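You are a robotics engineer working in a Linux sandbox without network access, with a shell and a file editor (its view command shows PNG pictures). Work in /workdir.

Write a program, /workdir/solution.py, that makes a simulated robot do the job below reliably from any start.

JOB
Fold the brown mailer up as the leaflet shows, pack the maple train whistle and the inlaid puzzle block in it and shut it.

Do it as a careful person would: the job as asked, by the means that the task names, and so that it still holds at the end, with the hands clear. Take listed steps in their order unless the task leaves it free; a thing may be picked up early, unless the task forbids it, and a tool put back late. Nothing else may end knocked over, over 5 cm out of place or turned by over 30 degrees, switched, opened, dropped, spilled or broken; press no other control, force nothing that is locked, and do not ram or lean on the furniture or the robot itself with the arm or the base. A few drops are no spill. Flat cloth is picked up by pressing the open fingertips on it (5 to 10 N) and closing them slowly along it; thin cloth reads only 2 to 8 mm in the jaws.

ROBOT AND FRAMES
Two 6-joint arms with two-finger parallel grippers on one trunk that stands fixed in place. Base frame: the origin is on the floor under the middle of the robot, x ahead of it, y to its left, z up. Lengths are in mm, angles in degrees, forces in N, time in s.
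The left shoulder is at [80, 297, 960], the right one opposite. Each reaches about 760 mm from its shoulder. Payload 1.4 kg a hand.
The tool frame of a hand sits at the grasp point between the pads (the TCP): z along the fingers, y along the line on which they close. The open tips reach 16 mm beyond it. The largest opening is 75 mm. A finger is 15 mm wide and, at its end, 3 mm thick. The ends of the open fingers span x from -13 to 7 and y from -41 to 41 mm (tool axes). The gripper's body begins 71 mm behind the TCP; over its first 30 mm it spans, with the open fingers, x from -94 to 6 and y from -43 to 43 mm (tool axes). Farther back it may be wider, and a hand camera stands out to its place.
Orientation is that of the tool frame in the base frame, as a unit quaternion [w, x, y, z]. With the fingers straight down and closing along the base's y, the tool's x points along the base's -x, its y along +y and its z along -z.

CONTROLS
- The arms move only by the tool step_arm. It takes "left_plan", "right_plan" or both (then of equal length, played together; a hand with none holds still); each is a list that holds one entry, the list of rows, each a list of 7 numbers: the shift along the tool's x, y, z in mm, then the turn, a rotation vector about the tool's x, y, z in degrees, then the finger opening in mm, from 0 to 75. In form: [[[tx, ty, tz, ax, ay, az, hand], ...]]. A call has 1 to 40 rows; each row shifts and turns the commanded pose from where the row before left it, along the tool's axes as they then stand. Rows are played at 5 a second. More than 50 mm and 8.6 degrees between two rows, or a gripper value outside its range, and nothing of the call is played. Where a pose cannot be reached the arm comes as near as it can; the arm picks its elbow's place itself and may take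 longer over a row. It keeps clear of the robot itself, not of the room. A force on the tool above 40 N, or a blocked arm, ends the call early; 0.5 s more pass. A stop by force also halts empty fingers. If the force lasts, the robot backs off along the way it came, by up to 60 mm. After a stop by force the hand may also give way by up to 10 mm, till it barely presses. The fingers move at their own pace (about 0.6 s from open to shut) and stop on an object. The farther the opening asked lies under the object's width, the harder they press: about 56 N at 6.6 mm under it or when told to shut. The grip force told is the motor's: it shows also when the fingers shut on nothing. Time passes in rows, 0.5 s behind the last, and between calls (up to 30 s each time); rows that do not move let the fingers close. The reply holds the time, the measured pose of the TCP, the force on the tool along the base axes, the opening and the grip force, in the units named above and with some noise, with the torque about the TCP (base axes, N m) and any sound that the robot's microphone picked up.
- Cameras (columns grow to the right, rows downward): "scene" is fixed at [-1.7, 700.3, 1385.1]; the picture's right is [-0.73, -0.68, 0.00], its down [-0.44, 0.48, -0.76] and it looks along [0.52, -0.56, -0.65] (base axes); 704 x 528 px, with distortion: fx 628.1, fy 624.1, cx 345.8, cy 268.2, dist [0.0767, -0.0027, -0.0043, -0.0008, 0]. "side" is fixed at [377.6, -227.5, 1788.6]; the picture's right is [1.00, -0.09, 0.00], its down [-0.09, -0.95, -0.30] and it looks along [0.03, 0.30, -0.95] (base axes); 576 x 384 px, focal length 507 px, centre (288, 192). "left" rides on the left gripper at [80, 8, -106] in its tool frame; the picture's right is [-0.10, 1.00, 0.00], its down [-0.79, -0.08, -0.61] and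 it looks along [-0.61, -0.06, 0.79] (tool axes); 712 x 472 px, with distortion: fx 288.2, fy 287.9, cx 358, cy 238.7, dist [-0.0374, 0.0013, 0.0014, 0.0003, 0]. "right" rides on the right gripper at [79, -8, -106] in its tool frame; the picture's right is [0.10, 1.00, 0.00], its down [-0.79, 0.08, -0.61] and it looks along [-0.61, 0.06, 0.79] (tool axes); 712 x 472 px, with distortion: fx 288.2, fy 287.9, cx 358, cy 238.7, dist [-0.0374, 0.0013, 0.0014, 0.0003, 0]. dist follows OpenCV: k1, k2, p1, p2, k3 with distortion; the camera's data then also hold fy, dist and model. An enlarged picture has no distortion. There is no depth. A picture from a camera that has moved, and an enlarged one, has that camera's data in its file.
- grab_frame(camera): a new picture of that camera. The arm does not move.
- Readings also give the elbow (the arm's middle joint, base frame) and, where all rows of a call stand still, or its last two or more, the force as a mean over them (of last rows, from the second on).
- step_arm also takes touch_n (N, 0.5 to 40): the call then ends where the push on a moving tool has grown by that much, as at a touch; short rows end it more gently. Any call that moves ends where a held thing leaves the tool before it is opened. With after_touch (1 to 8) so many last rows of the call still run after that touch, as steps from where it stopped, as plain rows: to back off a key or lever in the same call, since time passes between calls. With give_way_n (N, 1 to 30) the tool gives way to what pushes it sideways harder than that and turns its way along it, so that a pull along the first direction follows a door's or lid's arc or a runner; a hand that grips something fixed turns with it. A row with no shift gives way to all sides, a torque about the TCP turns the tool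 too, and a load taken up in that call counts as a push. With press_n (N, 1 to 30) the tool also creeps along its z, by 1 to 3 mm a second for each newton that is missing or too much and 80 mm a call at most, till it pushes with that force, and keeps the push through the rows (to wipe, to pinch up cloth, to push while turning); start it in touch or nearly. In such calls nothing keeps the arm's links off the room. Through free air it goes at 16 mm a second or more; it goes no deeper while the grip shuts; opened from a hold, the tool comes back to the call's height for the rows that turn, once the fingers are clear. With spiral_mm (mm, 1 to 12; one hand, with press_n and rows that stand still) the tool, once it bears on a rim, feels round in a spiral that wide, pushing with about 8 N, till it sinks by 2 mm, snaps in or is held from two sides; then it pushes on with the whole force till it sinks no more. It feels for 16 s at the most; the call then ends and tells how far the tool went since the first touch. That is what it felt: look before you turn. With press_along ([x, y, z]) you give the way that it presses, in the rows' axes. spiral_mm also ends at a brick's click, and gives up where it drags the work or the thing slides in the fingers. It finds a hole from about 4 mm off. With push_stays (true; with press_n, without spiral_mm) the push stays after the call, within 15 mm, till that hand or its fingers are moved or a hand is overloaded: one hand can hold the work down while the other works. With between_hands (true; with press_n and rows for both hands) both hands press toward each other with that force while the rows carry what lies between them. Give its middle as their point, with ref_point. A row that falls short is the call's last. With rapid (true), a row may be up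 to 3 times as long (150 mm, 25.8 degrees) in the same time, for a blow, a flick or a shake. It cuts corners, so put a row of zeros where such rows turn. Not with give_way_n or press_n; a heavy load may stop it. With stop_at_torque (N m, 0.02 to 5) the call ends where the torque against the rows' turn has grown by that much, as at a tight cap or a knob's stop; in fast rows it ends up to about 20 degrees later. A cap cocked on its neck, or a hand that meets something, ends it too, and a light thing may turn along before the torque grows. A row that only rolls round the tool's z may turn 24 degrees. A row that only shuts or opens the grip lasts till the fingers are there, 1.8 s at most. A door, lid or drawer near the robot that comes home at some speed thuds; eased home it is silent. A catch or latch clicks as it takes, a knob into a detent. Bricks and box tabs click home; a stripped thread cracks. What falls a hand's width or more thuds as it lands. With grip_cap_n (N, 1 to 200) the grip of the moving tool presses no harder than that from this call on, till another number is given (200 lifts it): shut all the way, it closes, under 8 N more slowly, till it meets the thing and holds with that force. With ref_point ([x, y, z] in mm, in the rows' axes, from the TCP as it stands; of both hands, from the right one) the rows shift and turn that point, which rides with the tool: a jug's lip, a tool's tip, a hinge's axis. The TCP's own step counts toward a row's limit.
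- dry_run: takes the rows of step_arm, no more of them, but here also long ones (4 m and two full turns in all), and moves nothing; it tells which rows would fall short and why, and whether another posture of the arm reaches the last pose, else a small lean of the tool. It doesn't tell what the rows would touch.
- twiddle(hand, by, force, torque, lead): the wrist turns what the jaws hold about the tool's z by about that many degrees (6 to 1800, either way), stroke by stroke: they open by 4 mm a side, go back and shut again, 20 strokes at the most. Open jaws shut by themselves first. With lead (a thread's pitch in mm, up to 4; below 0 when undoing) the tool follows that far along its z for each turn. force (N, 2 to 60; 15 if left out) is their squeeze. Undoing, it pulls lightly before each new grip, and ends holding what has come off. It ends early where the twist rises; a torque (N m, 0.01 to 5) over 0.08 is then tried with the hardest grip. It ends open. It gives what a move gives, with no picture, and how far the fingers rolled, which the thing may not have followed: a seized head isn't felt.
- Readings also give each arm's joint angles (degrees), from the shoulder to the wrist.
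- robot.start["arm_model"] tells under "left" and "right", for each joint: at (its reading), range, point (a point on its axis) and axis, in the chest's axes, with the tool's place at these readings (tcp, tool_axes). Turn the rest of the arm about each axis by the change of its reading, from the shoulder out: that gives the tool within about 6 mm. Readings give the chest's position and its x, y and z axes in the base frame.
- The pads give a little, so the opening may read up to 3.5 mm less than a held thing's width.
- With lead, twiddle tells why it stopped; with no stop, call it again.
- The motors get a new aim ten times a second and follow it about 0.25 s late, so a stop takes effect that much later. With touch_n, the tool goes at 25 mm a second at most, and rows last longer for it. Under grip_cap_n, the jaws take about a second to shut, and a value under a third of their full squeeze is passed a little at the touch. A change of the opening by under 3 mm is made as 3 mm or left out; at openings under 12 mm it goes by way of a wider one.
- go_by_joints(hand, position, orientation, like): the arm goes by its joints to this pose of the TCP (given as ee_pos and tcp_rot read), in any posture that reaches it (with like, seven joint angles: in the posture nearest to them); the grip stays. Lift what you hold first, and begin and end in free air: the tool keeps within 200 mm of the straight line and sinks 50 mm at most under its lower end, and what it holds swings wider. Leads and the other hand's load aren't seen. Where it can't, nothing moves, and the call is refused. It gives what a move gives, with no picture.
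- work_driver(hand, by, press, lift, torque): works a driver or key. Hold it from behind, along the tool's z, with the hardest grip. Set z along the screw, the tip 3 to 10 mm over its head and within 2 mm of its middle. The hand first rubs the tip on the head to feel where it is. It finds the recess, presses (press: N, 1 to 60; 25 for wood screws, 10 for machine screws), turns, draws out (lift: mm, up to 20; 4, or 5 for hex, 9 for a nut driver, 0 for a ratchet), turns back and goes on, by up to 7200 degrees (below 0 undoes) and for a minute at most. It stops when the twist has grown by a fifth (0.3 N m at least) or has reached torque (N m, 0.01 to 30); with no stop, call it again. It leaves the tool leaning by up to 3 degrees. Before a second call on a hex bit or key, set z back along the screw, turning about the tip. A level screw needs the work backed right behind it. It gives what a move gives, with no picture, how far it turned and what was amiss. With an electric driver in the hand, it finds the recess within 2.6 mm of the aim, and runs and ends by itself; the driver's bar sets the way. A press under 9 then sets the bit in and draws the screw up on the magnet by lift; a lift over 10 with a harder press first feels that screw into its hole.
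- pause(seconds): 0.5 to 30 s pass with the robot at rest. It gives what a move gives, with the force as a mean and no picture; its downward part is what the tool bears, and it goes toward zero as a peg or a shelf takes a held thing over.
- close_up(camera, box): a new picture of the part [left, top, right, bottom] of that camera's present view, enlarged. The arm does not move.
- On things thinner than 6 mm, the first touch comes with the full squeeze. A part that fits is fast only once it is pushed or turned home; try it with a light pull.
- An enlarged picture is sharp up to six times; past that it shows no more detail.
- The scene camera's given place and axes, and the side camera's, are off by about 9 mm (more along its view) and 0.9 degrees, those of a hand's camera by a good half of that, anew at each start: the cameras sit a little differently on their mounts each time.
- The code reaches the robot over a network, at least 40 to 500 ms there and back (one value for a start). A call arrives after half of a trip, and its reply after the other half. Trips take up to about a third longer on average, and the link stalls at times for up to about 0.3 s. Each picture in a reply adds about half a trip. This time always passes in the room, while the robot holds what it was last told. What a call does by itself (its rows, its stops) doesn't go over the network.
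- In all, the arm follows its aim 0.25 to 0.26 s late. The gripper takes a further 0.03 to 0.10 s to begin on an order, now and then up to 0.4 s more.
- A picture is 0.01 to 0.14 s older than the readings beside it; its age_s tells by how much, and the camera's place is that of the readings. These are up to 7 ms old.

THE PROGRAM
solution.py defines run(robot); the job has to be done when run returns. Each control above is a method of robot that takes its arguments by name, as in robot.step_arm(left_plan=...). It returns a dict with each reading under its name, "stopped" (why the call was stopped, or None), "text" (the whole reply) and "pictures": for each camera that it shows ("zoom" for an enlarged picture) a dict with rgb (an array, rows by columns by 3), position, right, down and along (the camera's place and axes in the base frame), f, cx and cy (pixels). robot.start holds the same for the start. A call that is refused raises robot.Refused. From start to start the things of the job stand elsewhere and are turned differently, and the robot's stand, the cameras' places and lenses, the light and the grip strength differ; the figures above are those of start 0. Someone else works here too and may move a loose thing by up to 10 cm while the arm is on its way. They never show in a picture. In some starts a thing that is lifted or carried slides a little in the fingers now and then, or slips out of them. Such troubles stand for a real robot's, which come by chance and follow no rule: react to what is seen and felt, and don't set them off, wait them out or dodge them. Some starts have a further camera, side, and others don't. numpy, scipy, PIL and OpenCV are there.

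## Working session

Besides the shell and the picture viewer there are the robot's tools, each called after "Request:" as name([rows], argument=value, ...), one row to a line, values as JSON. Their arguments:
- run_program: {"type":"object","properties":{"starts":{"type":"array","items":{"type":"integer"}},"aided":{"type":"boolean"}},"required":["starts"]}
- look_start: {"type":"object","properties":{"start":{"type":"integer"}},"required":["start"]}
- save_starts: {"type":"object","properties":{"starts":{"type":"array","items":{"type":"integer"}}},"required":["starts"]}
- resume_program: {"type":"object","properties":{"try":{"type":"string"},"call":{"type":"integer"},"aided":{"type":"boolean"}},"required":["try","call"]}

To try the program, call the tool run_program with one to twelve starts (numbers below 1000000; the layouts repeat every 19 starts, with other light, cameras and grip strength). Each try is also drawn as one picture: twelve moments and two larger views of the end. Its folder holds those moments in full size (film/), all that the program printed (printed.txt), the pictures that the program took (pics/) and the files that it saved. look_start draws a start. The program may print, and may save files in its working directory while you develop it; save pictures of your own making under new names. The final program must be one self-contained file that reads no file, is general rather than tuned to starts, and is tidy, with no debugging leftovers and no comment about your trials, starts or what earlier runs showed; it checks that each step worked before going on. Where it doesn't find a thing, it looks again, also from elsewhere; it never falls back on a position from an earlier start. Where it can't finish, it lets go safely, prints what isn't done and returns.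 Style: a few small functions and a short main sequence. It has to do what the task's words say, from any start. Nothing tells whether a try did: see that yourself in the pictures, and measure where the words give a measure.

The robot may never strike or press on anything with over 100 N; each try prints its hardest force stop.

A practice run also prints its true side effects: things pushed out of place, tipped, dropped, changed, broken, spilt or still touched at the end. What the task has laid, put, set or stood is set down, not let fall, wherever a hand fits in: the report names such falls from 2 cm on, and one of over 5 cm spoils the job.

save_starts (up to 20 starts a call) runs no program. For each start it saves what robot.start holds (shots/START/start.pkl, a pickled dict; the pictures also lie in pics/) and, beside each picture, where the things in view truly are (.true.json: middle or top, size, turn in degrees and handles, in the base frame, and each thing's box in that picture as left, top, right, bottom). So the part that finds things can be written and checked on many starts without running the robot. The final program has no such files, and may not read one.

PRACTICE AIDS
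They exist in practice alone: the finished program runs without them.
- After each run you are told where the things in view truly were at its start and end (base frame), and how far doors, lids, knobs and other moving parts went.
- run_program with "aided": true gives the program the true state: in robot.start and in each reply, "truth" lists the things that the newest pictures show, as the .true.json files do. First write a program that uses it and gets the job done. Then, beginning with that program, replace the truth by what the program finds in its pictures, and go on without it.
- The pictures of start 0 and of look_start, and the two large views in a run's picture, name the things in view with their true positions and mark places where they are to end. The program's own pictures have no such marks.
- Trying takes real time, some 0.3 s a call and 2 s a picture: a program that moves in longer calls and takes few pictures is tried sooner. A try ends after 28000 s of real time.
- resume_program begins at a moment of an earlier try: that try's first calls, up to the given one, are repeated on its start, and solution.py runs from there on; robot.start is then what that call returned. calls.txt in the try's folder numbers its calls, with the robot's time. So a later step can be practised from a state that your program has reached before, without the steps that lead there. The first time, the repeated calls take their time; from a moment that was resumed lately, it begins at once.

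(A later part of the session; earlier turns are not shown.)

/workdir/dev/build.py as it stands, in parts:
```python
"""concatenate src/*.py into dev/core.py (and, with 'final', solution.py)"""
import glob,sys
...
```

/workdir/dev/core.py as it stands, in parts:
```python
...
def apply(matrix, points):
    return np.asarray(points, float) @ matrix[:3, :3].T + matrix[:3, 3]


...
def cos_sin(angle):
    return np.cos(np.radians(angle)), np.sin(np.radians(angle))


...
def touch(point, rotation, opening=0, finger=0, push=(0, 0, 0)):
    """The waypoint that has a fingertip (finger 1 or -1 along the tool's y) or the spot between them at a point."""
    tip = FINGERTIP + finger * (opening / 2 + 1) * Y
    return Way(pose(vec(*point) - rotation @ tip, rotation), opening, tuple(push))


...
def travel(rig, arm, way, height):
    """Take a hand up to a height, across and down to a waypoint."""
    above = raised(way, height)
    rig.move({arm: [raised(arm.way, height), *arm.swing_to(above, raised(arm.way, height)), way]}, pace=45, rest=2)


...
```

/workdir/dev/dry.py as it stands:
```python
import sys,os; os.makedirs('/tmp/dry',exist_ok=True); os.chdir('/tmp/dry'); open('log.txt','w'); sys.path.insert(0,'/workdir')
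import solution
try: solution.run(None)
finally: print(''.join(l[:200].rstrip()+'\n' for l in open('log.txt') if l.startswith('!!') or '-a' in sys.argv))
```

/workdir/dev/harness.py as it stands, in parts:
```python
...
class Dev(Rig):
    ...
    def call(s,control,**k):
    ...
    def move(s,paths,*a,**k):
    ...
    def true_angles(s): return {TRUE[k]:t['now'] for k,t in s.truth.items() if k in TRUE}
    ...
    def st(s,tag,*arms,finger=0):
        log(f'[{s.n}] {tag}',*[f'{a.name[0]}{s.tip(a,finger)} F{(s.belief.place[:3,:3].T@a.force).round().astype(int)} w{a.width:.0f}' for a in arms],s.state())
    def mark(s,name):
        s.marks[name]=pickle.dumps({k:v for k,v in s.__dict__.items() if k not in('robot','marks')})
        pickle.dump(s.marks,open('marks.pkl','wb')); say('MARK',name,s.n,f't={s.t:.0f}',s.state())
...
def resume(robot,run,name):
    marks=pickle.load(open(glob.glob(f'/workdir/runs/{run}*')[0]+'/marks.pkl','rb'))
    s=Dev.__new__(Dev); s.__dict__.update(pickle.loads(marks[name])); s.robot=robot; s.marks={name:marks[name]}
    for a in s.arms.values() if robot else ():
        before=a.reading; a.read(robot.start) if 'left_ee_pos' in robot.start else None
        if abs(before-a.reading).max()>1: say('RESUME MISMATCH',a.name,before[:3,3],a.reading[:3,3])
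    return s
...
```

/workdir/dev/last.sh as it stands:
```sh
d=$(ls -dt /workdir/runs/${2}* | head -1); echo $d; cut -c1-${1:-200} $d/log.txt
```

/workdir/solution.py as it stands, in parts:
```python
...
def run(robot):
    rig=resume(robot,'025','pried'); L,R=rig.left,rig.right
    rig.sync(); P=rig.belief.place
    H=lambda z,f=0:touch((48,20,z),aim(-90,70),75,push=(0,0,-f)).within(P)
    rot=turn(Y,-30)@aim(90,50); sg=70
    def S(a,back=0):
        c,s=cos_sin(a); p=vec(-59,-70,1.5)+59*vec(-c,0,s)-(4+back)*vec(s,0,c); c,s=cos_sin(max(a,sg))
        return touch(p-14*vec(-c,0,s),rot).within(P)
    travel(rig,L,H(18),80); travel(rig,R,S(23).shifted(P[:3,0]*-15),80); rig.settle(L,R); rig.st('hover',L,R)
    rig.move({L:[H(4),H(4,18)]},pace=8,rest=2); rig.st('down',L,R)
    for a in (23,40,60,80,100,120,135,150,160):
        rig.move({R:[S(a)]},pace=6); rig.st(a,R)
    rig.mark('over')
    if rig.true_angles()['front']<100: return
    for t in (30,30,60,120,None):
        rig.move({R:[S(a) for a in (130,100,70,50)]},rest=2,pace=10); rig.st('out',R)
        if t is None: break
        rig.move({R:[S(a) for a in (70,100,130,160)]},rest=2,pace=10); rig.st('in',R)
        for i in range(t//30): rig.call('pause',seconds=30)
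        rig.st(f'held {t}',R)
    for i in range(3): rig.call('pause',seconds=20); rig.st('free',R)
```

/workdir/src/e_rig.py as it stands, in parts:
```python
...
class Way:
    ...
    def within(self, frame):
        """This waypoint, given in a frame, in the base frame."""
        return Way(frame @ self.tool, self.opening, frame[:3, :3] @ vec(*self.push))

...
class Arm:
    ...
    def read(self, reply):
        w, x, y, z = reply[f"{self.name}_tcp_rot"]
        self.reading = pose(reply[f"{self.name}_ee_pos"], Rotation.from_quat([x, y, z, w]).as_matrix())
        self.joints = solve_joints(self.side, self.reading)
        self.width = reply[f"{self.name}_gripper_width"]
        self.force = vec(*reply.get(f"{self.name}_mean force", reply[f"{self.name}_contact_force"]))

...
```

Request:
resume_program(try="025_start9", call=46, aided=true)

```text
start 9: the program ran to its end; ended at 140 s after 17 calls; force stops 0; side effects: toy mailer is still touched; toy mailer front is still touched; picture: runs/026_start9/film.png
truly, at the start (base frame, mm): brown mailer middle [409.0, 166.0, 741.0], turned -82.0 degrees; maple train whistle middle [441.0, -247.0, 752.0], turned -82.0 degrees; brown mailer inside top [413.0, 167.0, 743.0], turned -82.0 degrees; inlaid puzzle block middle [528.0, -239.0, 752.0], turned -89.0 degrees; brown mailer front wall middle [322.0, 154.0, 741.0], turned to 0.0 degrees (shut 90.0, open 0.0); brown mailer right front ear middle [340.0, 34.0, 741.0], turned to -0.0 degrees (shut 90.0, open 0.0); brown mailer left front ear middle [305.0, 274.0, 741.0], turned to -0.0 degrees (shut 90.0, open 0.0); brown mailer right outer wall middle [427.0, 40.0, 741.0], turned to -0.0 degrees (shut 90.0, open 0.0); brown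 mailer right wall top middle [432.0, 7.0, 741.0], turned to 0.0 degrees (shut 90.0, open 0.0); brown mailer left outer wall middle [390.0, 293.0, 741.0], turned to -0.0 degrees (shut 90.0, open 0.0); brown mailer back wall middle [497.0, 179.0, 741.0], turned to -0.0 degrees (shut 90.0, open 0.0); brown mailer right inner wall middle [437.0, -25.0, 741.0], turned to 0.0 degrees (shut 90.0, open 0.0); brown mailer left wall top middle [386.0, 326.0, 741.0], turned to 0.0 degrees (shut 90.0, open 0.0); brown mailer right back ear middle [513.0, 59.0, 741.0], turned to 0.0 degrees (shut 90.0, open 0.0); brown mailer left inner wall middle [381.0, 357.0, 741.0], turned to 0.0 degrees (shut 90.0, open 0.0); brown mailer left back ear middle [478.0, 299.0, 741.0], turned to 0.0 degrees (shut 90.0, open 0.0)
truly, at the end (base frame, mm): brown mailer middle [431.0, 176.0, 741.0], turned -73.0 degrees; maple train whistle middle [441.0, -247.0, 752.0], turned -82.0 degrees; brown mailer inside top [435.0, 177.0, 743.0], turned -73.0 degrees; inlaid puzzle block middle [528.0, -239.0, 752.0], turned -89.0 degrees; brown mailer back wall middle [516.0, 201.0, 741.0], turned to 0.0 degrees (shut 90.0, open 0.0); brown mailer right front ear middle [384.0, 35.0, 751.0], turned to -0.0 degrees (shut 90.0, open 0.0); brown mailer front wall middle [348.0, 151.0, 751.0], turned to 19.8 degrees (shut 90.0, open 0.0); brown mailer left back ear middle [479.0, 317.0, 742.0], turned to 0.3 degrees (shut 90.0, open 0.0); brown mailer left outer wall middle [394.0, 298.0, 742.0], turned to 0.7 degrees (shut 90.0, open 0.0); brown mailer right outer wall middle [468.0, 53.0, 741.0], turned to 0.0 degrees (shut 90.0, open 0.0); brown mailer lid middle [599.0, 226.0, 741.0], turned to -0.0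 degrees (shut 90.0, open 0.0); brown mailer right back ear middle [549.0, 85.0, 742.0], turned to 0.3 degrees (shut 90.0, open 0.0); brown mailer right wall top middle [478.0, 22.0, 742.0], turned to -0.0 degrees (shut 90.0, open 0.0); brown mailer left wall top middle [384.0, 330.0, 742.0], turned to -0.1 degrees (shut 90.0, open 0.0); brown mailer left lid wing middle [568.0, 331.0, 742.0], turned to 0.3 degrees (shut 90.0, open 0.0); brown mailer right inner wall middle [487.0, -9.0, 742.0], turned to -0.0 degrees (shut 90.0, open 0.0)
truly, parts that move: brown mailer front wall turns from 90 (shut) to 0 (open) degrees: 0 at the start, 0 to 53.2 on the way, 19.8 at the end; brown mailer right front ear turns from 90 (shut) to 0 (open) degrees: -0 at the start, -0 to -0 on the way, -0 at the end; brown mailer left front ear turns from 90 (shut) to 0 (open) degrees: -0 at the start, -0 to -0 on the way, 0 at the end; brown mailer right outer wall turns from 90 (shut) to 0 (open) degrees: -0 at the start, -0 to -0 on the way, 0 at the end; brown mailer right wall top turns from 90 (shut) to 0 (open) degrees: 0 at the start, 0 to 0 on the way, -0 at the end; brown mailer left outer wall turns from 90 (shut) to 0 (open) degrees: -0 at the start, -0 to 0.9 on the way, 0.7 at the end; brown mailer back wall turns from 90 (shut) to 0 (open) degrees: -0 at the start, -0.1 to -0 on the way, 0 at the end; brown mailer right inner wall turns from 90 (shut) to 0 (open) degrees: 0 at the start, 0 to 0 on the way, -0 at the end
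MARK over 63 t=140 F=20 LO=1 | [431. 176.  17.] z741 t0
```

```bash
cd /workdir; sh dev/last.sh
```

```text
/workdir/runs/026_start9
[53] hover l[47.4 19.4 16.9] F[0 0 0] w75 r[-125.3  -70.     6.5] F[0 0 1] w0 F=22 | [413. 167.   8.] z742 t0
[54] down l[46.7 21.1  2.1] F[ 0  0 18] w75 r[-125.2  -69.9    6.5] F[-1 -1  1] w0 F=22 | [413. 167.   8.] z741 t0
[55] 23 r[-112.5  -70.7    5.2] F[-4 -2  2] w0 F=19 | [413. 167.   8.] z741 t0
[56] 40 r[-107.5  -71.    16.8] F[-3  0 -2] w0 F=31 | [413. 167.   8.] z741 t0
[57] 60 r[-102.   -71.8   24.5] F[-4  1 -3] w0 F=40 | [413. 167.   8.] z741 t0
[58] 80 r[-103.1  -71.8   23.3] F[-8 -1  1] w0 F=39 | [413. 167.   8.] z741 t0
[59] 100 r[-97.3 -73.6  24.5] F[-12  -4   6] w0 F=41 LO=1 | [416. 168.   9.] z741 t0
[60] 120 r[-88.6 -78.8  12.2] F[-11  -5   4] w0 F=28 | [425. 172.  13.] z741 t0
[61] 135 r[-81.2 -82.1   4.7] F[-12  -5   6] w0 F=20 LO=1 | [430. 175.  16.] z741 t0
[62] 150 r[-80.4 -82.    4. ] F[-18 -10  15] w0 F=20 LO=1 | [431. 175.  17.] z741 t0
[63] 160 r[-80.3 -81.9   3.7] F[-21 -13  21] w0 F=20 LO=1 | [431. 176.  17.] z741 t0
MARK over 63 t=140 F=20 LO=1 | [431. 176.  17.] z741 t0
```

```bash
cd /workdir; python3 - <<'EOF'
s=open('solution.py').read()
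a=s.index("    def S(a"); b=s.index("    travel(rig,L")
s=s[:a]+'''    def S(a,f=0):
        c,s=cos_sin(a); n=vec(s,0,c); p=vec(-59,-70,1.5)+59*vec(-c,0,s)-6*n; c,s=cos_sin(max(a,sg))
        return touch(p-14*vec(-c,0,s),rot,push=f*n).within(P)
'''+s[b:]
s=s.replace("rig.move({R:[S(a)]},pace=6); rig.st(a,R)","rig.move({R:[S(a,3.5 if a>25 else 0)]},pace=6,rest=2); rig.st(a,R)")
s=s.replace("(23,40,60,80,100,120,135,150,160)","(23,30,40,60,80,100,120,135,150,160)").replace("[S(a) for a in (70,100,130,160)]","[S(a,3.5) for a in (70,100,130,160)]")
open('solution.py','w').write(s)
EOF
```

```text
(no output)
```

Request:
resume_program(try="025_start9", call=46, aided=true)

```text
start 9: the program ran to its end; ended at 143 s after 18 calls; force stops 0; side effects: toy mailer is still touched; toy mailer front is still touched; toy mailer back is still touched; toy mailer right front ear is still touched; picture: runs/027_start9/film.png
truly, at the start (base frame, mm): brown mailer middle [409.0, 166.0, 741.0], turned -82.0 degrees; maple train whistle middle [441.0, -247.0, 752.0], turned -82.0 degrees; brown mailer inside top [413.0, 167.0, 743.0], turned -82.0 degrees; inlaid puzzle block middle [528.0, -239.0, 752.0], turned -89.0 degrees; brown mailer front wall middle [322.0, 154.0, 741.0], turned to 0.0 degrees (shut 90.0, open 0.0); brown mailer right front ear middle [340.0, 34.0, 741.0], turned to -0.0 degrees (shut 90.0, open 0.0); brown mailer left front ear middle [305.0, 274.0, 741.0], turned to -0.0 degrees (shut 90.0, open 0.0); brown mailer right outer wall middle [427.0, 40.0, 741.0], turned to -0.0 degrees (shut 90.0, open 0.0); brown mailer right wall top middle [432.0, 7.0, 741.0], turned to 0.0 degrees (shut 90.0, open 0.0); brown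 mailer left outer wall middle [390.0, 293.0, 741.0], turned to -0.0 degrees (shut 90.0, open 0.0); brown mailer back wall middle [497.0, 179.0, 741.0], turned to -0.0 degrees (shut 90.0, open 0.0); brown mailer right inner wall middle [437.0, -25.0, 741.0], turned to 0.0 degrees (shut 90.0, open 0.0); brown mailer left wall top middle [386.0, 326.0, 741.0], turned to 0.0 degrees (shut 90.0, open 0.0); brown mailer right back ear middle [513.0, 59.0, 741.0], turned to 0.0 degrees (shut 90.0, open 0.0); brown mailer left inner wall middle [381.0, 357.0, 741.0], turned to 0.0 degrees (shut 90.0, open 0.0); brown mailer left back ear middle [478.0, 299.0, 741.0], turned to 0.0 degrees (shut 90.0, open 0.0)
truly, at the end (base frame, mm): brown mailer middle [414.0, 167.0, 741.0], turned -82.0 degrees; maple train whistle middle [441.0, -247.0, 752.0], turned -82.0 degrees; brown mailer inside top [418.0, 167.0, 743.0], turned -82.0 degrees; inlaid puzzle block middle [528.0, -239.0, 752.0], turned -89.0 degrees; brown mailer back wall middle [502.0, 180.0, 741.0], turned to 0.0 degrees (shut 90.0, open 0.0); brown mailer right front ear middle [379.0, 40.0, 770.0], turned to 10.8 degrees (shut 90.0, open 0.0); brown mailer front wall middle [357.0, 158.0, 771.0], turned to 91.4 degrees (shut 90.0, open 0.0); brown mailer right outer wall middle [433.0, 40.0, 742.0], turned to 0.0 degrees (shut 90.0, open 0.0); brown mailer left back ear middle [483.0, 299.0, 742.0], turned to 0.0 degrees (shut 90.0, open 0.0); brown mailer right wall top middle [438.0, 8.0, 742.0], turned to -0.0 degrees (shut 90.0, open 0.0); brown mailer left outer wall middle [396.0, 293.0, 742.0], turned to 0.2 degrees (shut 90.0, open 0.0); brown mailer lid middle [588.0, 192.0, 742.0], turned to 0.1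 degrees (shut 90.0, open 0.0); brown mailer right inner wall middle [443.0, -24.0, 742.0], turned to -0.0 degrees (shut 90.0, open 0.0); brown mailer left front ear middle [339.0, 278.0, 770.0], turned to 0.0 degrees (shut 90.0, open 0.0); brown mailer right back ear middle [518.0, 60.0, 742.0], turned to 0.1 degrees (shut 90.0, open 0.0); brown mailer left wall top middle [391.0, 326.0, 742.0], turned to -0.0 degrees (shut 90.0, open 0.0)
truly, parts that move: brown mailer front wall turns from 90 (shut) to 0 (open) degrees: 0 at the start, 0 to 91.4 on the way, 91.4 at the end; brown mailer right front ear turns from 90 (shut) to 0 (open) degrees: -0 at the start, -0 to 10.8 on the way, 10.8 at the end; brown mailer left front ear turns from 90 (shut) to 0 (open) degrees: -0 at the start, -0 to -0 on the way, 0 at the end; brown mailer right outer wall turns from 90 (shut) to 0 (open) degrees: -0 at the start, -0 to -0 on the way, 0 at the end; brown mailer right wall top turns from 90 (shut) to 0 (open) degrees: 0 at the start, 0 to 0 on the way, -0 at the end; brown mailer left outer wall turns from 90 (shut) to 0 (open) degrees: -0 at the start, -0 to 0.2 on the way, 0.2 at the end; brown mailer back wall turns from 90 (shut) to 0 (open) degrees: -0 at the start, -0.1 to -0 on the way, 0 at the end; brown mailer right inner wall turns from 90 (shut) to 0 (open) degrees: 0 at the start, 0 to 0 on the way, -0 at the end
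MARK over 64 t=143 F=91 Rf=11 | [414. 167.   8.] z741 t0
```

```bash
cd /workdir; sh dev/last.sh
```

```text
/workdir/runs/027_start9
[53] hover l[48.1 19.4 18.4] F[0 0 1] w75 r[-124.3  -69.     6.1] F[-2 -1  1] w0 F=22 | [413. 167.   8.] z742 t0
[54] down l[45.8 20.2  2.1] F[ 2  0 18] w75 r[-124.2  -68.9    6.1] F[-1 -1  1] w0 F=22 | [413. 167.   8.] z741 t0
[55] 23 r[-111.1  -69.4    4.6] F[-4 -2  4] w0 F=22 | [413. 167.   8.] z741 t0
[56] 30 r[-104.8  -69.3   14.8] F[-5 -2 -1] w0 F=32 | [413. 167.   8.] z741 t0
[57] 40 r[-98.  -69.6  24.6] F[-4 -1 -3] w0 F=43 | [413. 167.   8.] z741 t0
[58] 60 r[-88.2 -70.7  33.2] F[-3  1 -5] w0 F=56 | [413. 167.   8.] z741 t0
[59] 80 r[-73.9 -71.5  39.9] F[-4  0 -3] w0 F=71 | [413. 167.   8.] z741 t0
[60] 100 r[-66.7 -71.4  39.4] F[-8 -2  2] w0 F=79 | [413. 167.   8.] z741 t0
[61] 120 r[-61.2 -70.4  30.1] F[-9 -2  3] w0 F=86 | [413. 167.   8.] z741 t0
[62] 135 r[-59.4 -69.   21.3] F[-9 -1  4] w0 F=90 | [414. 167.   8.] z741 t0
[63] 150 r[-58.4 -68.8   8.3] F[-10  -2   5] w0 F=91 Rf=8 | [414. 167.   8.] z741 t0
[64] 160 r[-57.7 -70.1   3.7] F[-12  -3   9] w0 F=91 Rf=11 | [414. 167.   8.] z741 t0
MARK over 64 t=143 F=91 Rf=11 | [414. 167.   8.] z741 t0
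```

```bash
cd /workdir; for r in 010_start11 011_start11; do echo == $r; tail -n +5 runs/$r/solution.py | cut -c1-200; cut -c1-130 runs/$r/printed.txt | head -48; done
```

```text
== 010_start11
    B=boxframe(b); Ro=ori(-90,40,-90); off=lower(Ro,40)
    P=lambda y,z: B@tip([0,y,z],Ro,off)
    def st(tag): print(b.n,tag,tf(inv(B)@b.meas('left'),off),b.force('left'),b.angles().split('|')[0])
    b.move(left=P(190,40),hold=2,step=5); st('a')
    b.move(left=P(175,60),hold=2,step=5); st('b')
    b.move(left=P(160,75),hold=2,step=5); st('c')
    b.pic('left')
    b.move(left=[P(200,50),P(240,30)],hold=2,step=10); st('out')
    b.call('pause',seconds=10); st('10s')
    b.pic('left')
    Ro=ori(-90,30,-90); off=A([2,0,16])
    b.move(left=(P(240,8),0),hold=2)
    b.move(left=P(150,10),hold=2,step=10); st('under')
    b.pic('left')
    for a in (30,60,90,110):
        b.move(left=P(92+40*np.cos(np.radians(a)),40*np.sin(np.radians(a))),hold=2,step=8); st(a)
        b.move(left=P(160,12),hold=2,step=10); st('out')
    b.call('pause',seconds=10); st('10s')
    b.pic('left')
51 a [  4.  208.4  29.2] [ 3.   5.9 -0.8] LO=8 LT=9 LI=9 
52 b [  3.6 191.8  51.1] [ 2.8  5.2 -0.7] LO=18 LT=14 LI=11 
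53 c [  0.5 169.5  66.1] [ 2.4  2.9 -1. ] LO=36 LT=11 LI=8 
55 out [  1.4 239.1  32.8] [-2.6 -1.9  1. ] LO=15 LT=3 LI=1 
56 10s [  1.5 239.3  32.7] [-1.8 -1.3  0.7] LO=15 LT=3 LI=1 
59 under [ -3.  153.9   3.7] [ 2.6  2.  -2. ] LO=26 LT=5 LI=3 
61 30 [ -2.  134.7  16.2] [ 1.5  4.9 -0.3] LO=33 LT=10 LI=7 
62 out [  1.5 161.2  14. ] [-2.4 -1.5  1.3] LO=26 LT=6 LI=4 
63 60 [  0.1 123.2  28.5] [ 2.6  6.1 -1.1] LO=51 LI=-2 
64 out [  0.8 159.8  15.1] [-2.5 -1.7  1.1] LO=29 LT=4 LI=2 
65 90 [-2.2 99.6 30.6] [ 2.1  3.7 -2.2] LO=86 
66 out [  0.9 159.3  14.2] [-2.  -2.   1.4] LO=41 
67 110 [ 0.9 84.6 32. ] [ 2.5  2.9 -1.3] LO=111 
68 out [  1.4 158.6  14. ] [-1.5 -1.4  1.2] LO=55 
69 10s [  1.6 158.8  13.8] [-1.5 -1.   1. ] LO=55 
== 011_start11
    B=boxframe(b); Ro=ori(-90,30,-90); off=A([2,0,16])
    P=lambda y,z,Ro=Ro: B@tip([0,y,z],Ro,off)
    def st(tag): print(b.n,tag,tf(inv(B)@b.meas('left'),off),b.force('left'),b.angles().split('|')[0])
    b.move(left=P(220,12),hold=2,step=10); st('out')
    def arc(a): return P(92+42*np.cos(np.radians(a)),42*np.sin(np.radians(a))+4)
    for a,t in ((90,0),(90,30),(90,0),(90,0),(110,0),(130,0)):
        b.move(left=[P(150,10)]+[arc(x) for x in range(30,a+1,20)],hold=2,step=10); st(a)
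        if t: b.call('pause',seconds=t); st('held')
        b.move(left=[P(130,25),P(210,12)],hold=4,step=10); st('out')
    b.call('pause',seconds=30); st('30s')
    b.pic('left')
    b.move(left=[P(150,10),arc(50),arc(70),arc(90),P(60,45,ori(-90,45,-90)),P(45,30,ori(-90,60,-90))],hold=2,step=10); st('far')
    b.pic('left')
    b.move(left=[P(45,15,ori(-90,70,-90))],hold=2,step=10); st('far')
    b.pic('left')
    b.move(left=[P(80,50,ori(-90,50,-90)),P(130,35),P(210,12)],hold=4,step=10); st('out')
    b.pic('left')
65 out [  2.2 219.9  15.1] [-1.9 -1.5  1.3] LO=22 LT=3 LI=1 
66 90 [ -0.6 101.   37.4] [ 2.5  3.1 -2.3] LO=85 LT=2 
67 out [  1.6 209.3  15.8] [-1.5 -1.1  1.2] LO=41 LT=2 
68 90 [-1.7 99.2 37.1] [ 2.8  3.4 -2.2] LO=88 LT=2 
69 held [-1.9 98.3 38.2] [ 1.8  2.6 -1.3] LO=90 LT=2 
70 out [  2.5 209.2  15.5] [-2.  -1.5  1.4] LO=50 LT=2 
71 90 [-0.7 98.3 37.7] [ 2.6  2.8 -2.1] LO=90 LT=2 
72 out [  1.3 210.3  14.5] [-2.3 -1.7  1.4] LO=50 LT=2 
73 90 [-0.9 99.3 37.4] [ 2.6  2.7 -1.5] LO=88 LT=2 
74 out [  2.3 210.7  15.1] [-2.  -1.6  1.4] LO=50 LT=2 
75 110 [-0.1 85.3 35.3] [ 2.3  2.7 -1.3] LO=109 LT=2 
76 out [  1.6 211.3  15.7] [-2.1 -1.3  1. ] LO=56 LT=2 
77 130 [ 0.1 74.  31.7] [ 0.8  3.2 -0. ] LO=126 LI=-1 
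78 out [  1.3 210.6  14.3] [-2.  -1.4  1.8] LO=64 LI=-1 
79 30s [  1.4 211.2  13.9] [-1.5 -1.2  1. ] LO=64 LI=-1 
81 far [ 1.8 59.3 30.9] [0.9 6.2 5. ] LO=141 LT=1 LI=1 
83 far [ 2.  58.4 29.8] [ 0.6  7.4 12.6] LO=142 LT=1 LI=1 
85 out [  1.7 210.6  13.7] [-2.1 -1.9  1.4] LO=134 LT=2 LI=2 
```

```bash
cd /workdir; ls runs/011_start11/pics | grep png; python3 dev/mont.py 011 -c 2 -w 600; python3 - <<'EOF'
import cv2,glob,numpy as np
fs=sorted(glob.glob('/workdir/runs/011_start11/film/*.png'))[-2:]
m=cv2.imread('/workdir/my/m.png'); ims=[cv2.resize(cv2.imread(f),(600,450)) for f in fs]
cv2.imwrite('/workdir/my/m.png',np.vstack([m,np.hstack(ims)]))
EOF
```

```text
110_left.png
112_left.png
114_left.png
117_left.png
/workdir/runs/011_start11 4
```

View /workdir/my/m.png

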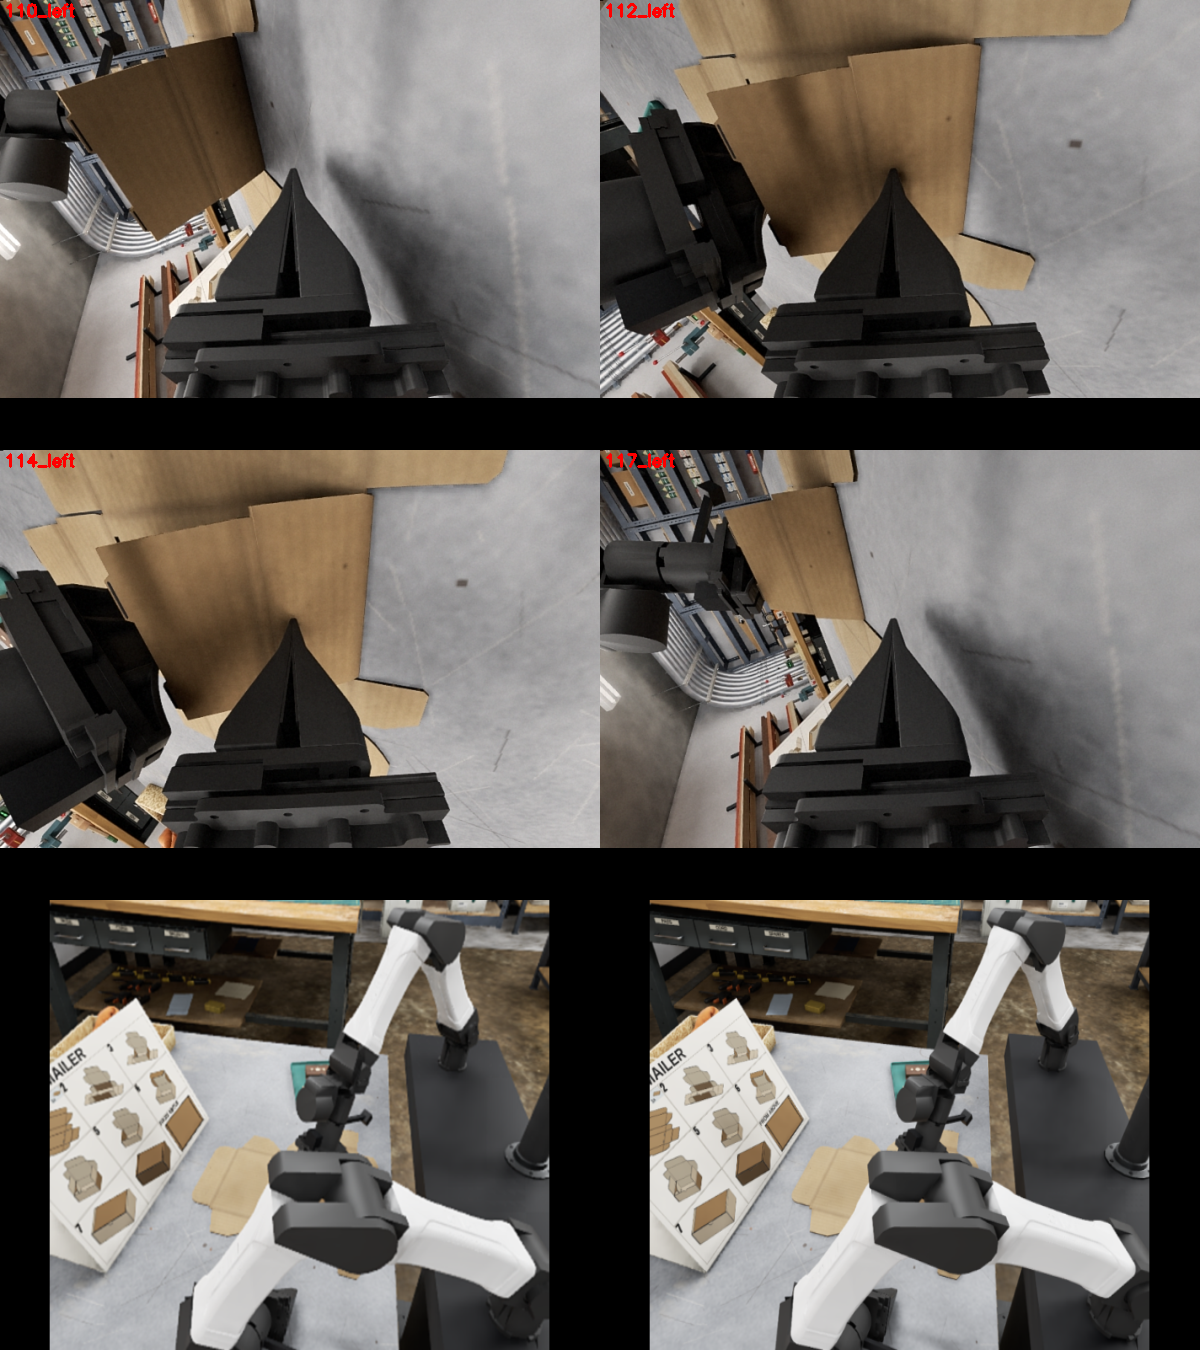

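```bash
cd /workdir; python3 - <<'EOF'
s=open('solution.py').read()
a=s.index("    for a in (23,30")
s=s[:a]+'''    def sweep(angles,f):
        for a in angles:
            for k in range(4):
                w=S(a,f); rig.move({R:[w]},pace=8,rest=0)
                lag=(apply(w.tool,FINGERTIP)-apply(R.tool,FINGERTIP))@P[:3,:3]@vec(cos_sin(a)[1],0,cos_sin(a)[0])
                f=np.clip(f+.2*lag,0,14)
                if lag<4: break
            rig.st(f'{a} k{k} f{f:.1f} lag{lag:.0f}',R)
            if lag>=4: break
        return f
    rig.move({R:[S(23)]},pace=8)
    f=sweep(range(30,181,12),3.5)
    rig.mark('over'); top=rig.true_angles()['front']
    if top<100: return
    for t in (30,30,60,120,None):
        rig.move({R:[S(a,k) for a,k in ((top-10,4),(110,2),(90,0),(70,0),(55,0))]},rest=2,pace=10); rig.st('out',R)
        if t is None: break
        rig.move({R:[S(a,k) for a,k in ((70,0),(90,4),(110,6),(130,7),(top+5,9))]},rest=2,pace=10); rig.st('in',R)
        for i in range(t//30): rig.call('pause',seconds=30)
        rig.st(f'held {t}',R)
    for i in range(3): rig.call('pause',seconds=20); rig.st('free',R)
'''
open('solution.py','w').write(s)
EOF
```

```text
(no output)
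```

Request:
resume_program(try="025_start9", call=46, aided=true)

```text
start 9: the program ran to its end; ended at 486 s after 49 calls; force stops 0; side effects: toy mailer is still touched; toy mailer back is still touched; toy mailer front is still touched; picture: runs/028_start9/film.png
truly, at the start (base frame, mm): brown mailer middle [409.0, 166.0, 741.0], turned -82.0 degrees; maple train whistle middle [441.0, -247.0, 752.0], turned -82.0 degrees; brown mailer inside top [413.0, 167.0, 743.0], turned -82.0 degrees; inlaid puzzle block middle [528.0, -239.0, 752.0], turned -89.0 degrees; brown mailer front wall middle [322.0, 154.0, 741.0], turned to 0.0 degrees (shut 90.0, open 0.0); brown mailer right front ear middle [340.0, 34.0, 741.0], turned to -0.0 degrees (shut 90.0, open 0.0); brown mailer left front ear middle [305.0, 274.0, 741.0], turned to -0.0 degrees (shut 90.0, open 0.0); brown mailer right outer wall middle [427.0, 40.0, 741.0], turned to -0.0 degrees (shut 90.0, open 0.0); brown mailer right wall top middle [432.0, 7.0, 741.0], turned to 0.0 degrees (shut 90.0, open 0.0); brown mailer left outer wall middle [390.0, 293.0, 741.0], turned to -0.0 degrees (shut 90.0, open 0.0); brown mailer back wall middle [497.0, 179.0, 741.0], turned to -0.0 degrees (shut 90.0, open 0.0); brown mailer right inner wall middle [437.0, -25.0, 741.0], turned to 0.0 degrees (shut 90.0, open 0.0); brown mailer left wall top middle [386.0, 326.0, 741.0], turned to 0.0 degrees (shut 90.0, open 0.0); brown mailer right back ear middle [513.0, 59.0, 741.0], turned to 0.0 degrees (shut 90.0, open 0.0); brown mailer left inner wall middle [381.0, 357.0, 741.0], turned to 0.0 degrees (shut 90.0, open 0.0); brown mailer left back ear middle [478.0, 299.0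, 741.0], turned to 0.0 degrees (shut 90.0, open 0.0)
truly, at the end (base frame, mm): brown mailer middle [414.0, 169.0, 741.0], turned -81.0 degrees; maple train whistle middle [441.0, -247.0, 752.0], turned -82.0 degrees; brown mailer inside top [418.0, 170.0, 743.0], turned -81.0 degrees; inlaid puzzle block middle [528.0, -239.0, 752.0], turned -89.0 degrees; brown mailer back wall middle [501.0, 183.0, 741.0], turned to 0.0 degrees (shut 90.0, open 0.0); brown mailer right front ear middle [355.0, 42.0, 767.0], turned to -33.6 degrees (shut 90.0, open 0.0); brown mailer front wall middle [351.0, 159.0, 770.0], turned to 80.3 degrees (shut 90.0, open 0.0); brown mailer right outer wall middle [433.0, 43.0, 742.0], turned to 0.0 degrees (shut 90.0, open 0.0); brown mailer left back ear middle [482.0, 302.0, 742.0], turned to 0.0 degrees (shut 90.0, open 0.0); brown mailer left outer wall middle [394.0, 296.0, 742.0], turned to 0.0 degrees (shut 90.0, open 0.0); brown mailer right wall top middle [438.0, 10.0, 742.0], turned to -0.0 degrees (shut 90.0, open 0.0); brown mailer lid middle [587.0, 196.0, 741.0], turned to 0.0 degrees (shut 90.0, open 0.0); brown mailer right inner wall middle [443.0, -22.0, 742.0], turned to -0.0 degrees (shut 90.0, open 0.0); brown mailer right back ear middle [519.0, 63.0, 742.0], turned to 0.1 degrees (shut 90.0, open 0.0); brown mailer left wall top middle [389.0, 328.0, 742.0], turned to -0.0 degrees (shut 90.0, open 0.0); brown mailer left lid wing middle [572.0, 304.0, 742.0], turned to 0.0 degrees (shut 90.0, open 0.0)
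truly, parts that move: brown mailer front wall turns from 90 (shut) to 0 (open) degrees: 0 at the start, 0 to 159.3 on the way, 80.3 at the end; brown mailer right front ear turns from 90 (shut) to 0 (open) degrees: -0 at the start, -65.2 to -0 on the way, -33.6 at the end; brown mailer left front ear turns from 90 (shut) to 0 (open) degrees: -0 at the start, -72.5 to -0 on the way, -38.4 at the end; brown mailer right outer wall turns from 90 (shut) to 0 (open) degrees: -0 at the start, -0 to 0.1 on the way, 0 at the end; brown mailer right wall top turns from 90 (shut) to 0 (open) degrees: 0 at the start, 0 to 0 on the way, -0 at the end; brown mailer left outer wall turns from 90 (shut) to 0 (open) degrees: -0 at the start, -0 to 0.2 on the way, 0 at the end; brown mailer back wall turns from 90 (shut) to 0 (open) degrees: -0 at the start, -0.1 to 0.1 on the way, 0 at the end; brown mailer right inner wall turns from 90 (shut) to 0 (open) degrees: 0 at the start, 0 to 0 on the way, -0 at the end
MARK over 75 t=148 F=159 Lf=-72 Rf=-65 | [414. 167.   8.] z741 t0
```

```bash
cd /workdir; sh dev/last.sh
```

```text
/workdir/runs/028_start9
[53] hover l[48.  19.4 18. ] F[0 0 1] w75 r[-127.   -71.1    5. ] F[-5 -4  5] w0 F=22 | [413. 167.   8.] z742 t0
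[54] down l[46.5 20.5  2.1] F[ 2  0 19] w75 r[-125.1  -69.     6.5] F[-2 -2  2] w0 F=22 | [413. 167.   8.] z741 t0
[56] 30 k0 f3.2 lag-1 r[-106.5  -68.5   13.1] F[-5 -1 -1] w0 F=29 | [413. 167.   8.] z741 t0
[57] 42 k0 f3.1 lag-1 r[-100.   -69.2   22.2] F[-7 -2 -1] w0 F=40 | [413. 167.   8.] z741 t0
[58] 54 k0 f3.4 lag1 r[-93.2 -69.5  29.7] F[-5 -2 -3] w0 F=50 | [413. 167.   8.] z741 t0
[59] 66 k0 f3.9 lag2 r[-84.5 -70.3  35.7] F[-4  1 -3] w0 F=60 | [413. 167.   8.] z741 t0
[60] 78 k0 f3.4 lag-2 r[-71.5 -71.3  41.7] F[-6 -2 -2] w0 F=74 | [413. 167.   8.] z741 t0
[61] 90 k0 f4.2 lag4 r[-68.8 -70.9  40.9] F[-7 -3  2] w0 F=77 | [413. 167.   8.] z741 t0
[64] 102 k2 f6.5 lag1 r[-58.2 -71.5  41. ] F[-8 -1  1] w0 F=92 | [414. 167.   8.] z741 t0
[65] 114 k0 f6.2 lag-2 r[-47.3 -71.8  38.8] F[-8 -2  1] w0 F=109 | [414. 167.   8.] z741 t0
[66] 126 k0 f5.3 lag-4 r[-36.9 -71.9  35.3] F[-7 -1  4] w0 F=127 | [414. 167.   8.] z741 t0
[67] 138 k0 f5.0 lag-2 r[-29.5 -72.1  34.1] F[-7 -3  6] w0 F=136 Lf=-2 Rf=-2 | [414. 167.   8.] z741 t0
[68] 150 k0 f5.7 lag3 r[-26.8 -71.9  30.5] F[-9 -7 10] w0 F=141 Lf=-13 Rf=-13 | [414. 167.   8.] z741 t0
[71] 162 k2 f8.3 lag1 r[-21.6 -72.7  20.9] F[-8 -5 12] w0 F=156 Lf=-62 Rf=-62 | [414. 167.   8.] z741 t0
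[75] 174 k3 f13.4 lag6 r[-21.6 -72.9  17.7] F[-13  -9  25] w0 F=159 Lf=-72 Rf=-65 | [414. 167.   8.] z741 t0
MARK over 75 t=148 F=159 Lf=-72 Rf=-65 | [414. 167.   8.] z741 t0
[76] out r[-86.3 -68.9  36.2] F[1 0 1] w0 F=93 Lf=-38 Rf=-35 | [414. 167.   8.] z741 t0
[77] in r[-18.4 -92.8   4.7] F[-8 -6 12] w0 F=81 Lf=-38 Rf=-35 | [414. 167.   8.] z741 t0
[78] held 30 r[-17.7 -92.3   4.9] F[-8 -6 13] w0 F=81 Lf=-38 Rf=-35 | [414. 167.   8.] z741 t0
[79] out r[-58.6 -69.8  56.4] F[5 0 2] w0 F=81 Lf=-38 Rf=-35 | [414. 167.   8.] z742 t0
[80] in r[-18.4 -92.4   4.8] F[-6 -5 11] w0 F=81 Lf=-38 Rf=-35 | [414. 167.   8.] z741 t0
[81] held 30 r[-17.9 -91.9   4.8] F[-7 -5 12] w0 F=81 Lf=-38 Rf=-35 | [414. 168.   8.] z741 t0
[82] out r[-58.7 -69.5  56.1] F[6 0 1] w0 F=80 Lf=-38 Rf=-35 | [414. 168.   8.] z742 t0
[83] in r[-17.9 -90.5   5. ] F[-6 -5 11] w0 F=81 Lf=-38 Rf=-35 | [414. 168.   8.] z741 t0
[85] held 60 r[-17.4 -90.    4.8] F[-6 -4 11] w0 F=81 Lf=-38 Rf=-35 | [414. 168.   9.] z741 t0
[86] out r[-58.2 -70.1  56.3] F[5 0 1] w0 F=80 Lf=-38 Rf=-35 | [414. 168.   9.] z742 t0
[87] in r[-17.7 -91.3   4.6] F[-7 -6 11] w0 F=81 Lf=-38 Rf=-35 | [414. 168.   9.] z741 t0
[91] held 120 r[-16.1 -89.4   4.7] F[-6 -4 11] w0 F=81 Lf=-38 Rf=-35 | [415. 169.   9.] z741 t0
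[92] out r[-57.6 -69.8  57.1] F[ 5 -1  2] w0 F=80 Lf=-38 Rf=-35 | [415. 169.   9.] z742 t0
[93] free r[-58.2 -69.7  57. ] F[ 4 -1  2] w0 F=80 Lf=-38 Rf=-34 | [414. 169.   9.] z741 t0
[94] free r[-58.9 -69.3  57. ] F[ 4 -1  2] w0 F=80 Lf=-38 Rf=-34 | [414. 169.   9.] z741 t0
[95] free r[-59.3 -69.1  57. ] F[ 4 -1  2] w0 F=80 Lf=-38 Rf=-34 | [414. 169.   9.] z741 t0
```

```bash
cd /workdir; python3 - <<'EOF'
s=open('solution.py').read()
a=s.index("    f=sweep(range(30")
s=s[:a]+'''    f=sweep(range(30,139,12),3.5)
    rig.mark('over')
    for t in (20,60,150,None):
        rig.move({R:[S(a,k) for a,k in ((120,3),(100,1),(80,0),(60,0),(45,0))]},rest=2,pace=10); rig.st('out',R)
        if t is None: break
        rig.move({R:[S(60),S(72)]},pace=10); sweep(range(84,139,9),2)
        for i in range(0,t,30): rig.call('pause',seconds=min(30,t-i))
        rig.st(f'held {t}',R)
    for i in range(2): rig.call('pause',seconds=20); rig.st('free',R)
    rig.mark('held')
'''
s=s.replace("            rig.st(f'{a} k{k}","            if a>130: rig.st(f'{a} k{k}")
open('solution.py','w').write(s)
EOF
```

```text
(no output)
```

Request:
resume_program(try="025_start9", call=46, aided=true)

```text
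start 9: the program ran to its end; ended at 452 s after 58 calls; force stops 0; side effects: toy mailer is still touched; toy mailer back is still touched; picture: runs/029_start9/film.png
truly, at the start (base frame, mm): brown mailer middle [409.0, 166.0, 741.0], turned -82.0 degrees; maple train whistle middle [441.0, -247.0, 752.0], turned -82.0 degrees; brown mailer inside top [413.0, 167.0, 743.0], turned -82.0 degrees; inlaid puzzle block middle [528.0, -239.0, 752.0], turned -89.0 degrees; brown mailer front wall middle [322.0, 154.0, 741.0], turned to 0.0 degrees (shut 90.0, open 0.0); brown mailer right front ear middle [340.0, 34.0, 741.0], turned to -0.0 degrees (shut 90.0, open 0.0); brown mailer left front ear middle [305.0, 274.0, 741.0], turned to -0.0 degrees (shut 90.0, open 0.0); brown mailer right outer wall middle [427.0, 40.0, 741.0], turned to -0.0 degrees (shut 90.0, open 0.0); brown mailer right wall top middle [432.0, 7.0, 741.0], turned to 0.0 degrees (shut 90.0, open 0.0); brown mailer left outer wall middle [390.0, 293.0, 741.0], turned to -0.0 degrees (shut 90.0, open 0.0); brown mailer back wall middle [497.0, 179.0, 741.0], turned to -0.0 degrees (shut 90.0, open 0.0); brown mailer right inner wall middle [437.0, -25.0, 741.0], turned to 0.0 degrees (shut 90.0, open 0.0); brown mailer left wall top middle [386.0, 326.0, 741.0], turned to 0.0 degrees (shut 90.0, open 0.0); brown mailer right back ear middle [513.0, 59.0, 741.0], turned to 0.0 degrees (shut 90.0, open 0.0); brown mailer left inner wall middle [381.0, 357.0, 741.0], turned to 0.0 degrees (shut 90.0, open 0.0); brown mailer left back ear middle [478.0, 299.0, 741.0], turned to 0.0 degrees (shut 90.0, open 0.0)
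truly, at the end (base frame, mm): brown mailer middle [414.0, 166.0, 741.0], turned -82.0 degrees; maple train whistle middle [441.0, -247.0, 752.0], turned -82.0 degrees; brown mailer inside top [418.0, 167.0, 743.0], turned -82.0 degrees; inlaid puzzle block middle [528.0, -239.0, 752.0], turned -89.0 degrees; brown mailer back wall middle [502.0, 179.0, 741.0], turned to 0.0 degrees (shut 90.0, open 0.0); brown mailer right front ear middle [367.0, 37.0, 769.0], turned to -0.9 degrees (shut 90.0, open 0.0); brown mailer front wall middle [350.0, 157.0, 770.0], turned to 78.7 degrees (shut 90.0, open 0.0); brown mailer left back ear middle [483.0, 299.0, 742.0], turned to 0.1 degrees (shut 90.0, open 0.0); brown mailer left outer wall middle [395.0, 293.0, 742.0], turned to 0.0 degrees (shut 90.0, open 0.0); brown mailer right outer wall middle [432.0, 40.0, 742.0], turned to 0.0 degrees (shut 90.0, open 0.0); brown mailer lid middle [587.0, 192.0, 741.0], turned to 0.0 degrees (shut 90.0, open 0.0); brown mailer right wall top middle [437.0, 7.0, 742.0], turned to -0.0 degrees (shut 90.0, open 0.0); brown mailer left wall top middle [391.0, 326.0, 742.0], turned to -0.0 degrees (shut 90.0, open 0.0); brown mailer right back ear middle [518.0, 59.0, 742.0], turned to 0.1 degrees (shut 90.0, open 0.0); brown mailer left front ear middle [332.0, 277.0, 769.0], turned to -0.9 degrees (shut 90.0, open 0.0); brown mailer left lid wing middle [573.0, 299.0, 742.0], turned to 0.0 degrees (shut 90.0, open 0.0)
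truly, parts that move: brown mailer front wall turns from 90 (shut) to 0 (open) degrees: 0 at the start, 0 to 135.5 on the way, 78.7 at the end; brown mailer right front ear turns from 90 (shut) to 0 (open) degrees: -0 at the start, -1.8 to -0 on the way, -0.9 at the end; brown mailer left front ear turns from 90 (shut) to 0 (open) degrees: -0 at the start, -1.8 to -0 on the way, -0.9 at the end; brown mailer right outer wall turns from 90 (shut) to 0 (open) degrees: -0 at the start, -0 to -0 on the way, 0 at the end; brown mailer right wall top turns from 90 (shut) to 0 (open) degrees: 0 at the start, 0 to 0 on the way, -0 at the end; brown mailer left outer wall turns from 90 (shut) to 0 (open) degrees: -0 at the start, -0 to 0.2 on the way, 0 at the end; brown mailer back wall turns from 90 (shut) to 0 (open) degrees: -0 at the start, -0.1 to -0 on the way, 0 at the end; brown mailer right inner wall turns from 90 (shut) to 0 (open) degrees: 0 at the start, 0 to 0 on the way, -0 at the end
MARK over 66 t=139 F=136 Lf=-2 Rf=-2 | [414. 167.   8.] z741 t0
MARK held 104 t=452 F=79 Lf=-1 Rf=-1 | [414. 166.   8.] z741 t0
```

```bash
cd /workdir; sh dev/last.sh
```

```text
/workdir/runs/029_start9
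[53] hover l[47.9 20.  17. ] F[ 0 -1  0] w75 r[-125.7  -69.8    5. ] F[-9 -7  9] w0 F=22 | [413. 167.   8.] z742 t0
[54] down l[45.3 21.   2.1] F[ 3  0 19] w75 r[-124.1  -68.8    5.8] F[-2 -2  2] w0 F=22 | [413. 167.   8.] z741 t0
[66] 138 k0 f4.7 lag-2 r[-32.7 -73.6  30.9] F[-8 -3  6] w0 F=136 Lf=-2 Rf=-2 | [414. 167.   8.] z741 t0
MARK over 66 t=139 F=136 Lf=-2 Rf=-2 | [414. 167.   8.] z741 t0
[67] out r[-92.6 -69.   28.4] F[0 0 2] w0 F=69 Lf=-1 Rf=-1 | [414. 167.   8.] z741 t0
[75] 138 k0 f1.5 lag2 r[-32.9 -65.1  36.1] F[-5 -2  4] w0 F=130 Lf=-1 Rf=-1 | [414. 167.   8.] z741 t0
[76] held 20 r[-30.7 -65.4  36.6] F[-4 -1  3] w0 F=132 Lf=-1 Rf=-1 | [414. 167.   8.] z741 t0
[77] out r[-94.3 -69.8  28. ] F[ 0 -1  1] w0 F=77 Lf=-1 Rf=-1 | [414. 167.   8.] z741 t0
[85] 138 k0 f1.2 lag2 r[-32.7 -66.9  36.3] F[-4 -1  4] w0 F=131 Lf=-1 Rf=-1 | [414. 167.   8.] z741 t0
[87] held 60 r[-29.7 -66.2  36.4] F[-4  0  3] w0 F=134 Lf=-1 Rf=-1 | [414. 167.   8.] z741 t0
[88] out r[-93.1 -70.4  28.1] F[0 0 2] w0 F=79 Lf=-1 Rf=-1 | [414. 167.   8.] z741 t0
[96] 138 k0 f1.1 lag3 r[-30.9 -63.9  39. ] F[-5 -3  3] w0 F=130 Lf=-1 Rf=-1 | [414. 167.   8.] z741 t0
[101] held 150 r[-27.7 -64.6  38.5] F[-2  0  2] w0 F=134 Lf=-1 Rf=-1 | [414. 166.   8.] z741 t0
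[102] out r[-92.6 -69.   28.8] F[1 0 2] w0 F=79 Lf=-1 Rf=-1 | [414. 166.   8.] z741 t0
[103] free r[-93.7 -69.4  27.4] F[0 0 1] w0 F=79 Lf=-1 Rf=-1 | [414. 166.   8.] z741 t0
[104] free r[-94.6 -69.9  26.2] F[0 0 1] w0 F=79 Lf=-1 Rf=-1 | [414. 166.   8.] z741 t0
MARK held 104 t=452 F=79 Lf=-1 Rf=-1 | [414. 166.   8.] z741 t0
```

```bash
cd /workdir
cat dev/layouts.py; cat dev/top.py
```

```text
import json,glob,numpy as np
from geo import *
def truth(s):
    d={}
    for f in glob.glob(f'/workdir/shots/{s}/pics/*.true.json'):
        for t in json.load(open(f))['things']: d[t['name'].replace('brown mailer ','')]=t
    return d
if __name__=='__main__':
  for s in range(19):
    d=truth(s); m=d.get('brown mailer'); t=d.get('order tray')
    if not m: print(s,list(d)); continue
    B=T([*m['centre'][:2],740],rot([0,0,1],m['yaw']+90))
    others=[(k,v['centre'],v.get('size')) for k,v in d.items() if 'moves' not in v and k not in('brown mailer','inside','order tray','maple train whistle','inlaid puzzle block')]
    print(s,m['centre'][:2],(m['yaw']+90+180)%360-180,'tray',t and (t['centre'][:2],t['size'][:2],t['yaw'],tf(inv(B),t['centre']).round()[:2]),[ (d[k]['centre'][:2],d[k]['yaw']) for k in('maple train whistle','inlaid puzzle block') if k in d],others)
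import sys; sys.path.insert(0,'/workdir/dev')
from lib import *
def rect(p,xs,ys,z=742):
    X,Y=np.meshgrid(xs,ys,indexing='ij'); P=np.stack([X,Y,0*X+z],-1).reshape(-1,3)
    uv=proj(p,P).reshape(*X.shape,2).astype(np.float32)
    return cv2.remap(p['rgb'][...,::-1].copy(),uv[...,0],uv[...,1],cv2.INTER_LINEAR)
if __name__=='__main__':
    ims=[]; k=3
    for s in range(19):
        d=pickle.load(open(f'/workdir/shots/{s}/start.pkl','rb'))
        xs=np.arange(950,-50,-k); ys=np.arange(650,-550,-k)
        a=rect(d['pictures']['side'],xs,ys); c=rect(d['pictures']['scene'],xs,ys)
        m=(a.max(2)<75)&(c.max(2)>a.max(2)); a[m]=c[m]
        for x,y in ((60,300),(60,-300),(400,0)): cv2.drawMarker(a,(int((650-y)/k),int((950-x)/k)),(0,0,255),0,10)
        cv2.putText(a,str(s),(5,25),0,0.9,(0,0,255),2); ims.append(a)
    ims.append(ims[0]*0)
    cv2.imwrite('/workdir/my/m.png',np.vstack([np.hstack(ims[i:i+5]) for i in range(0,20,5)]))
```

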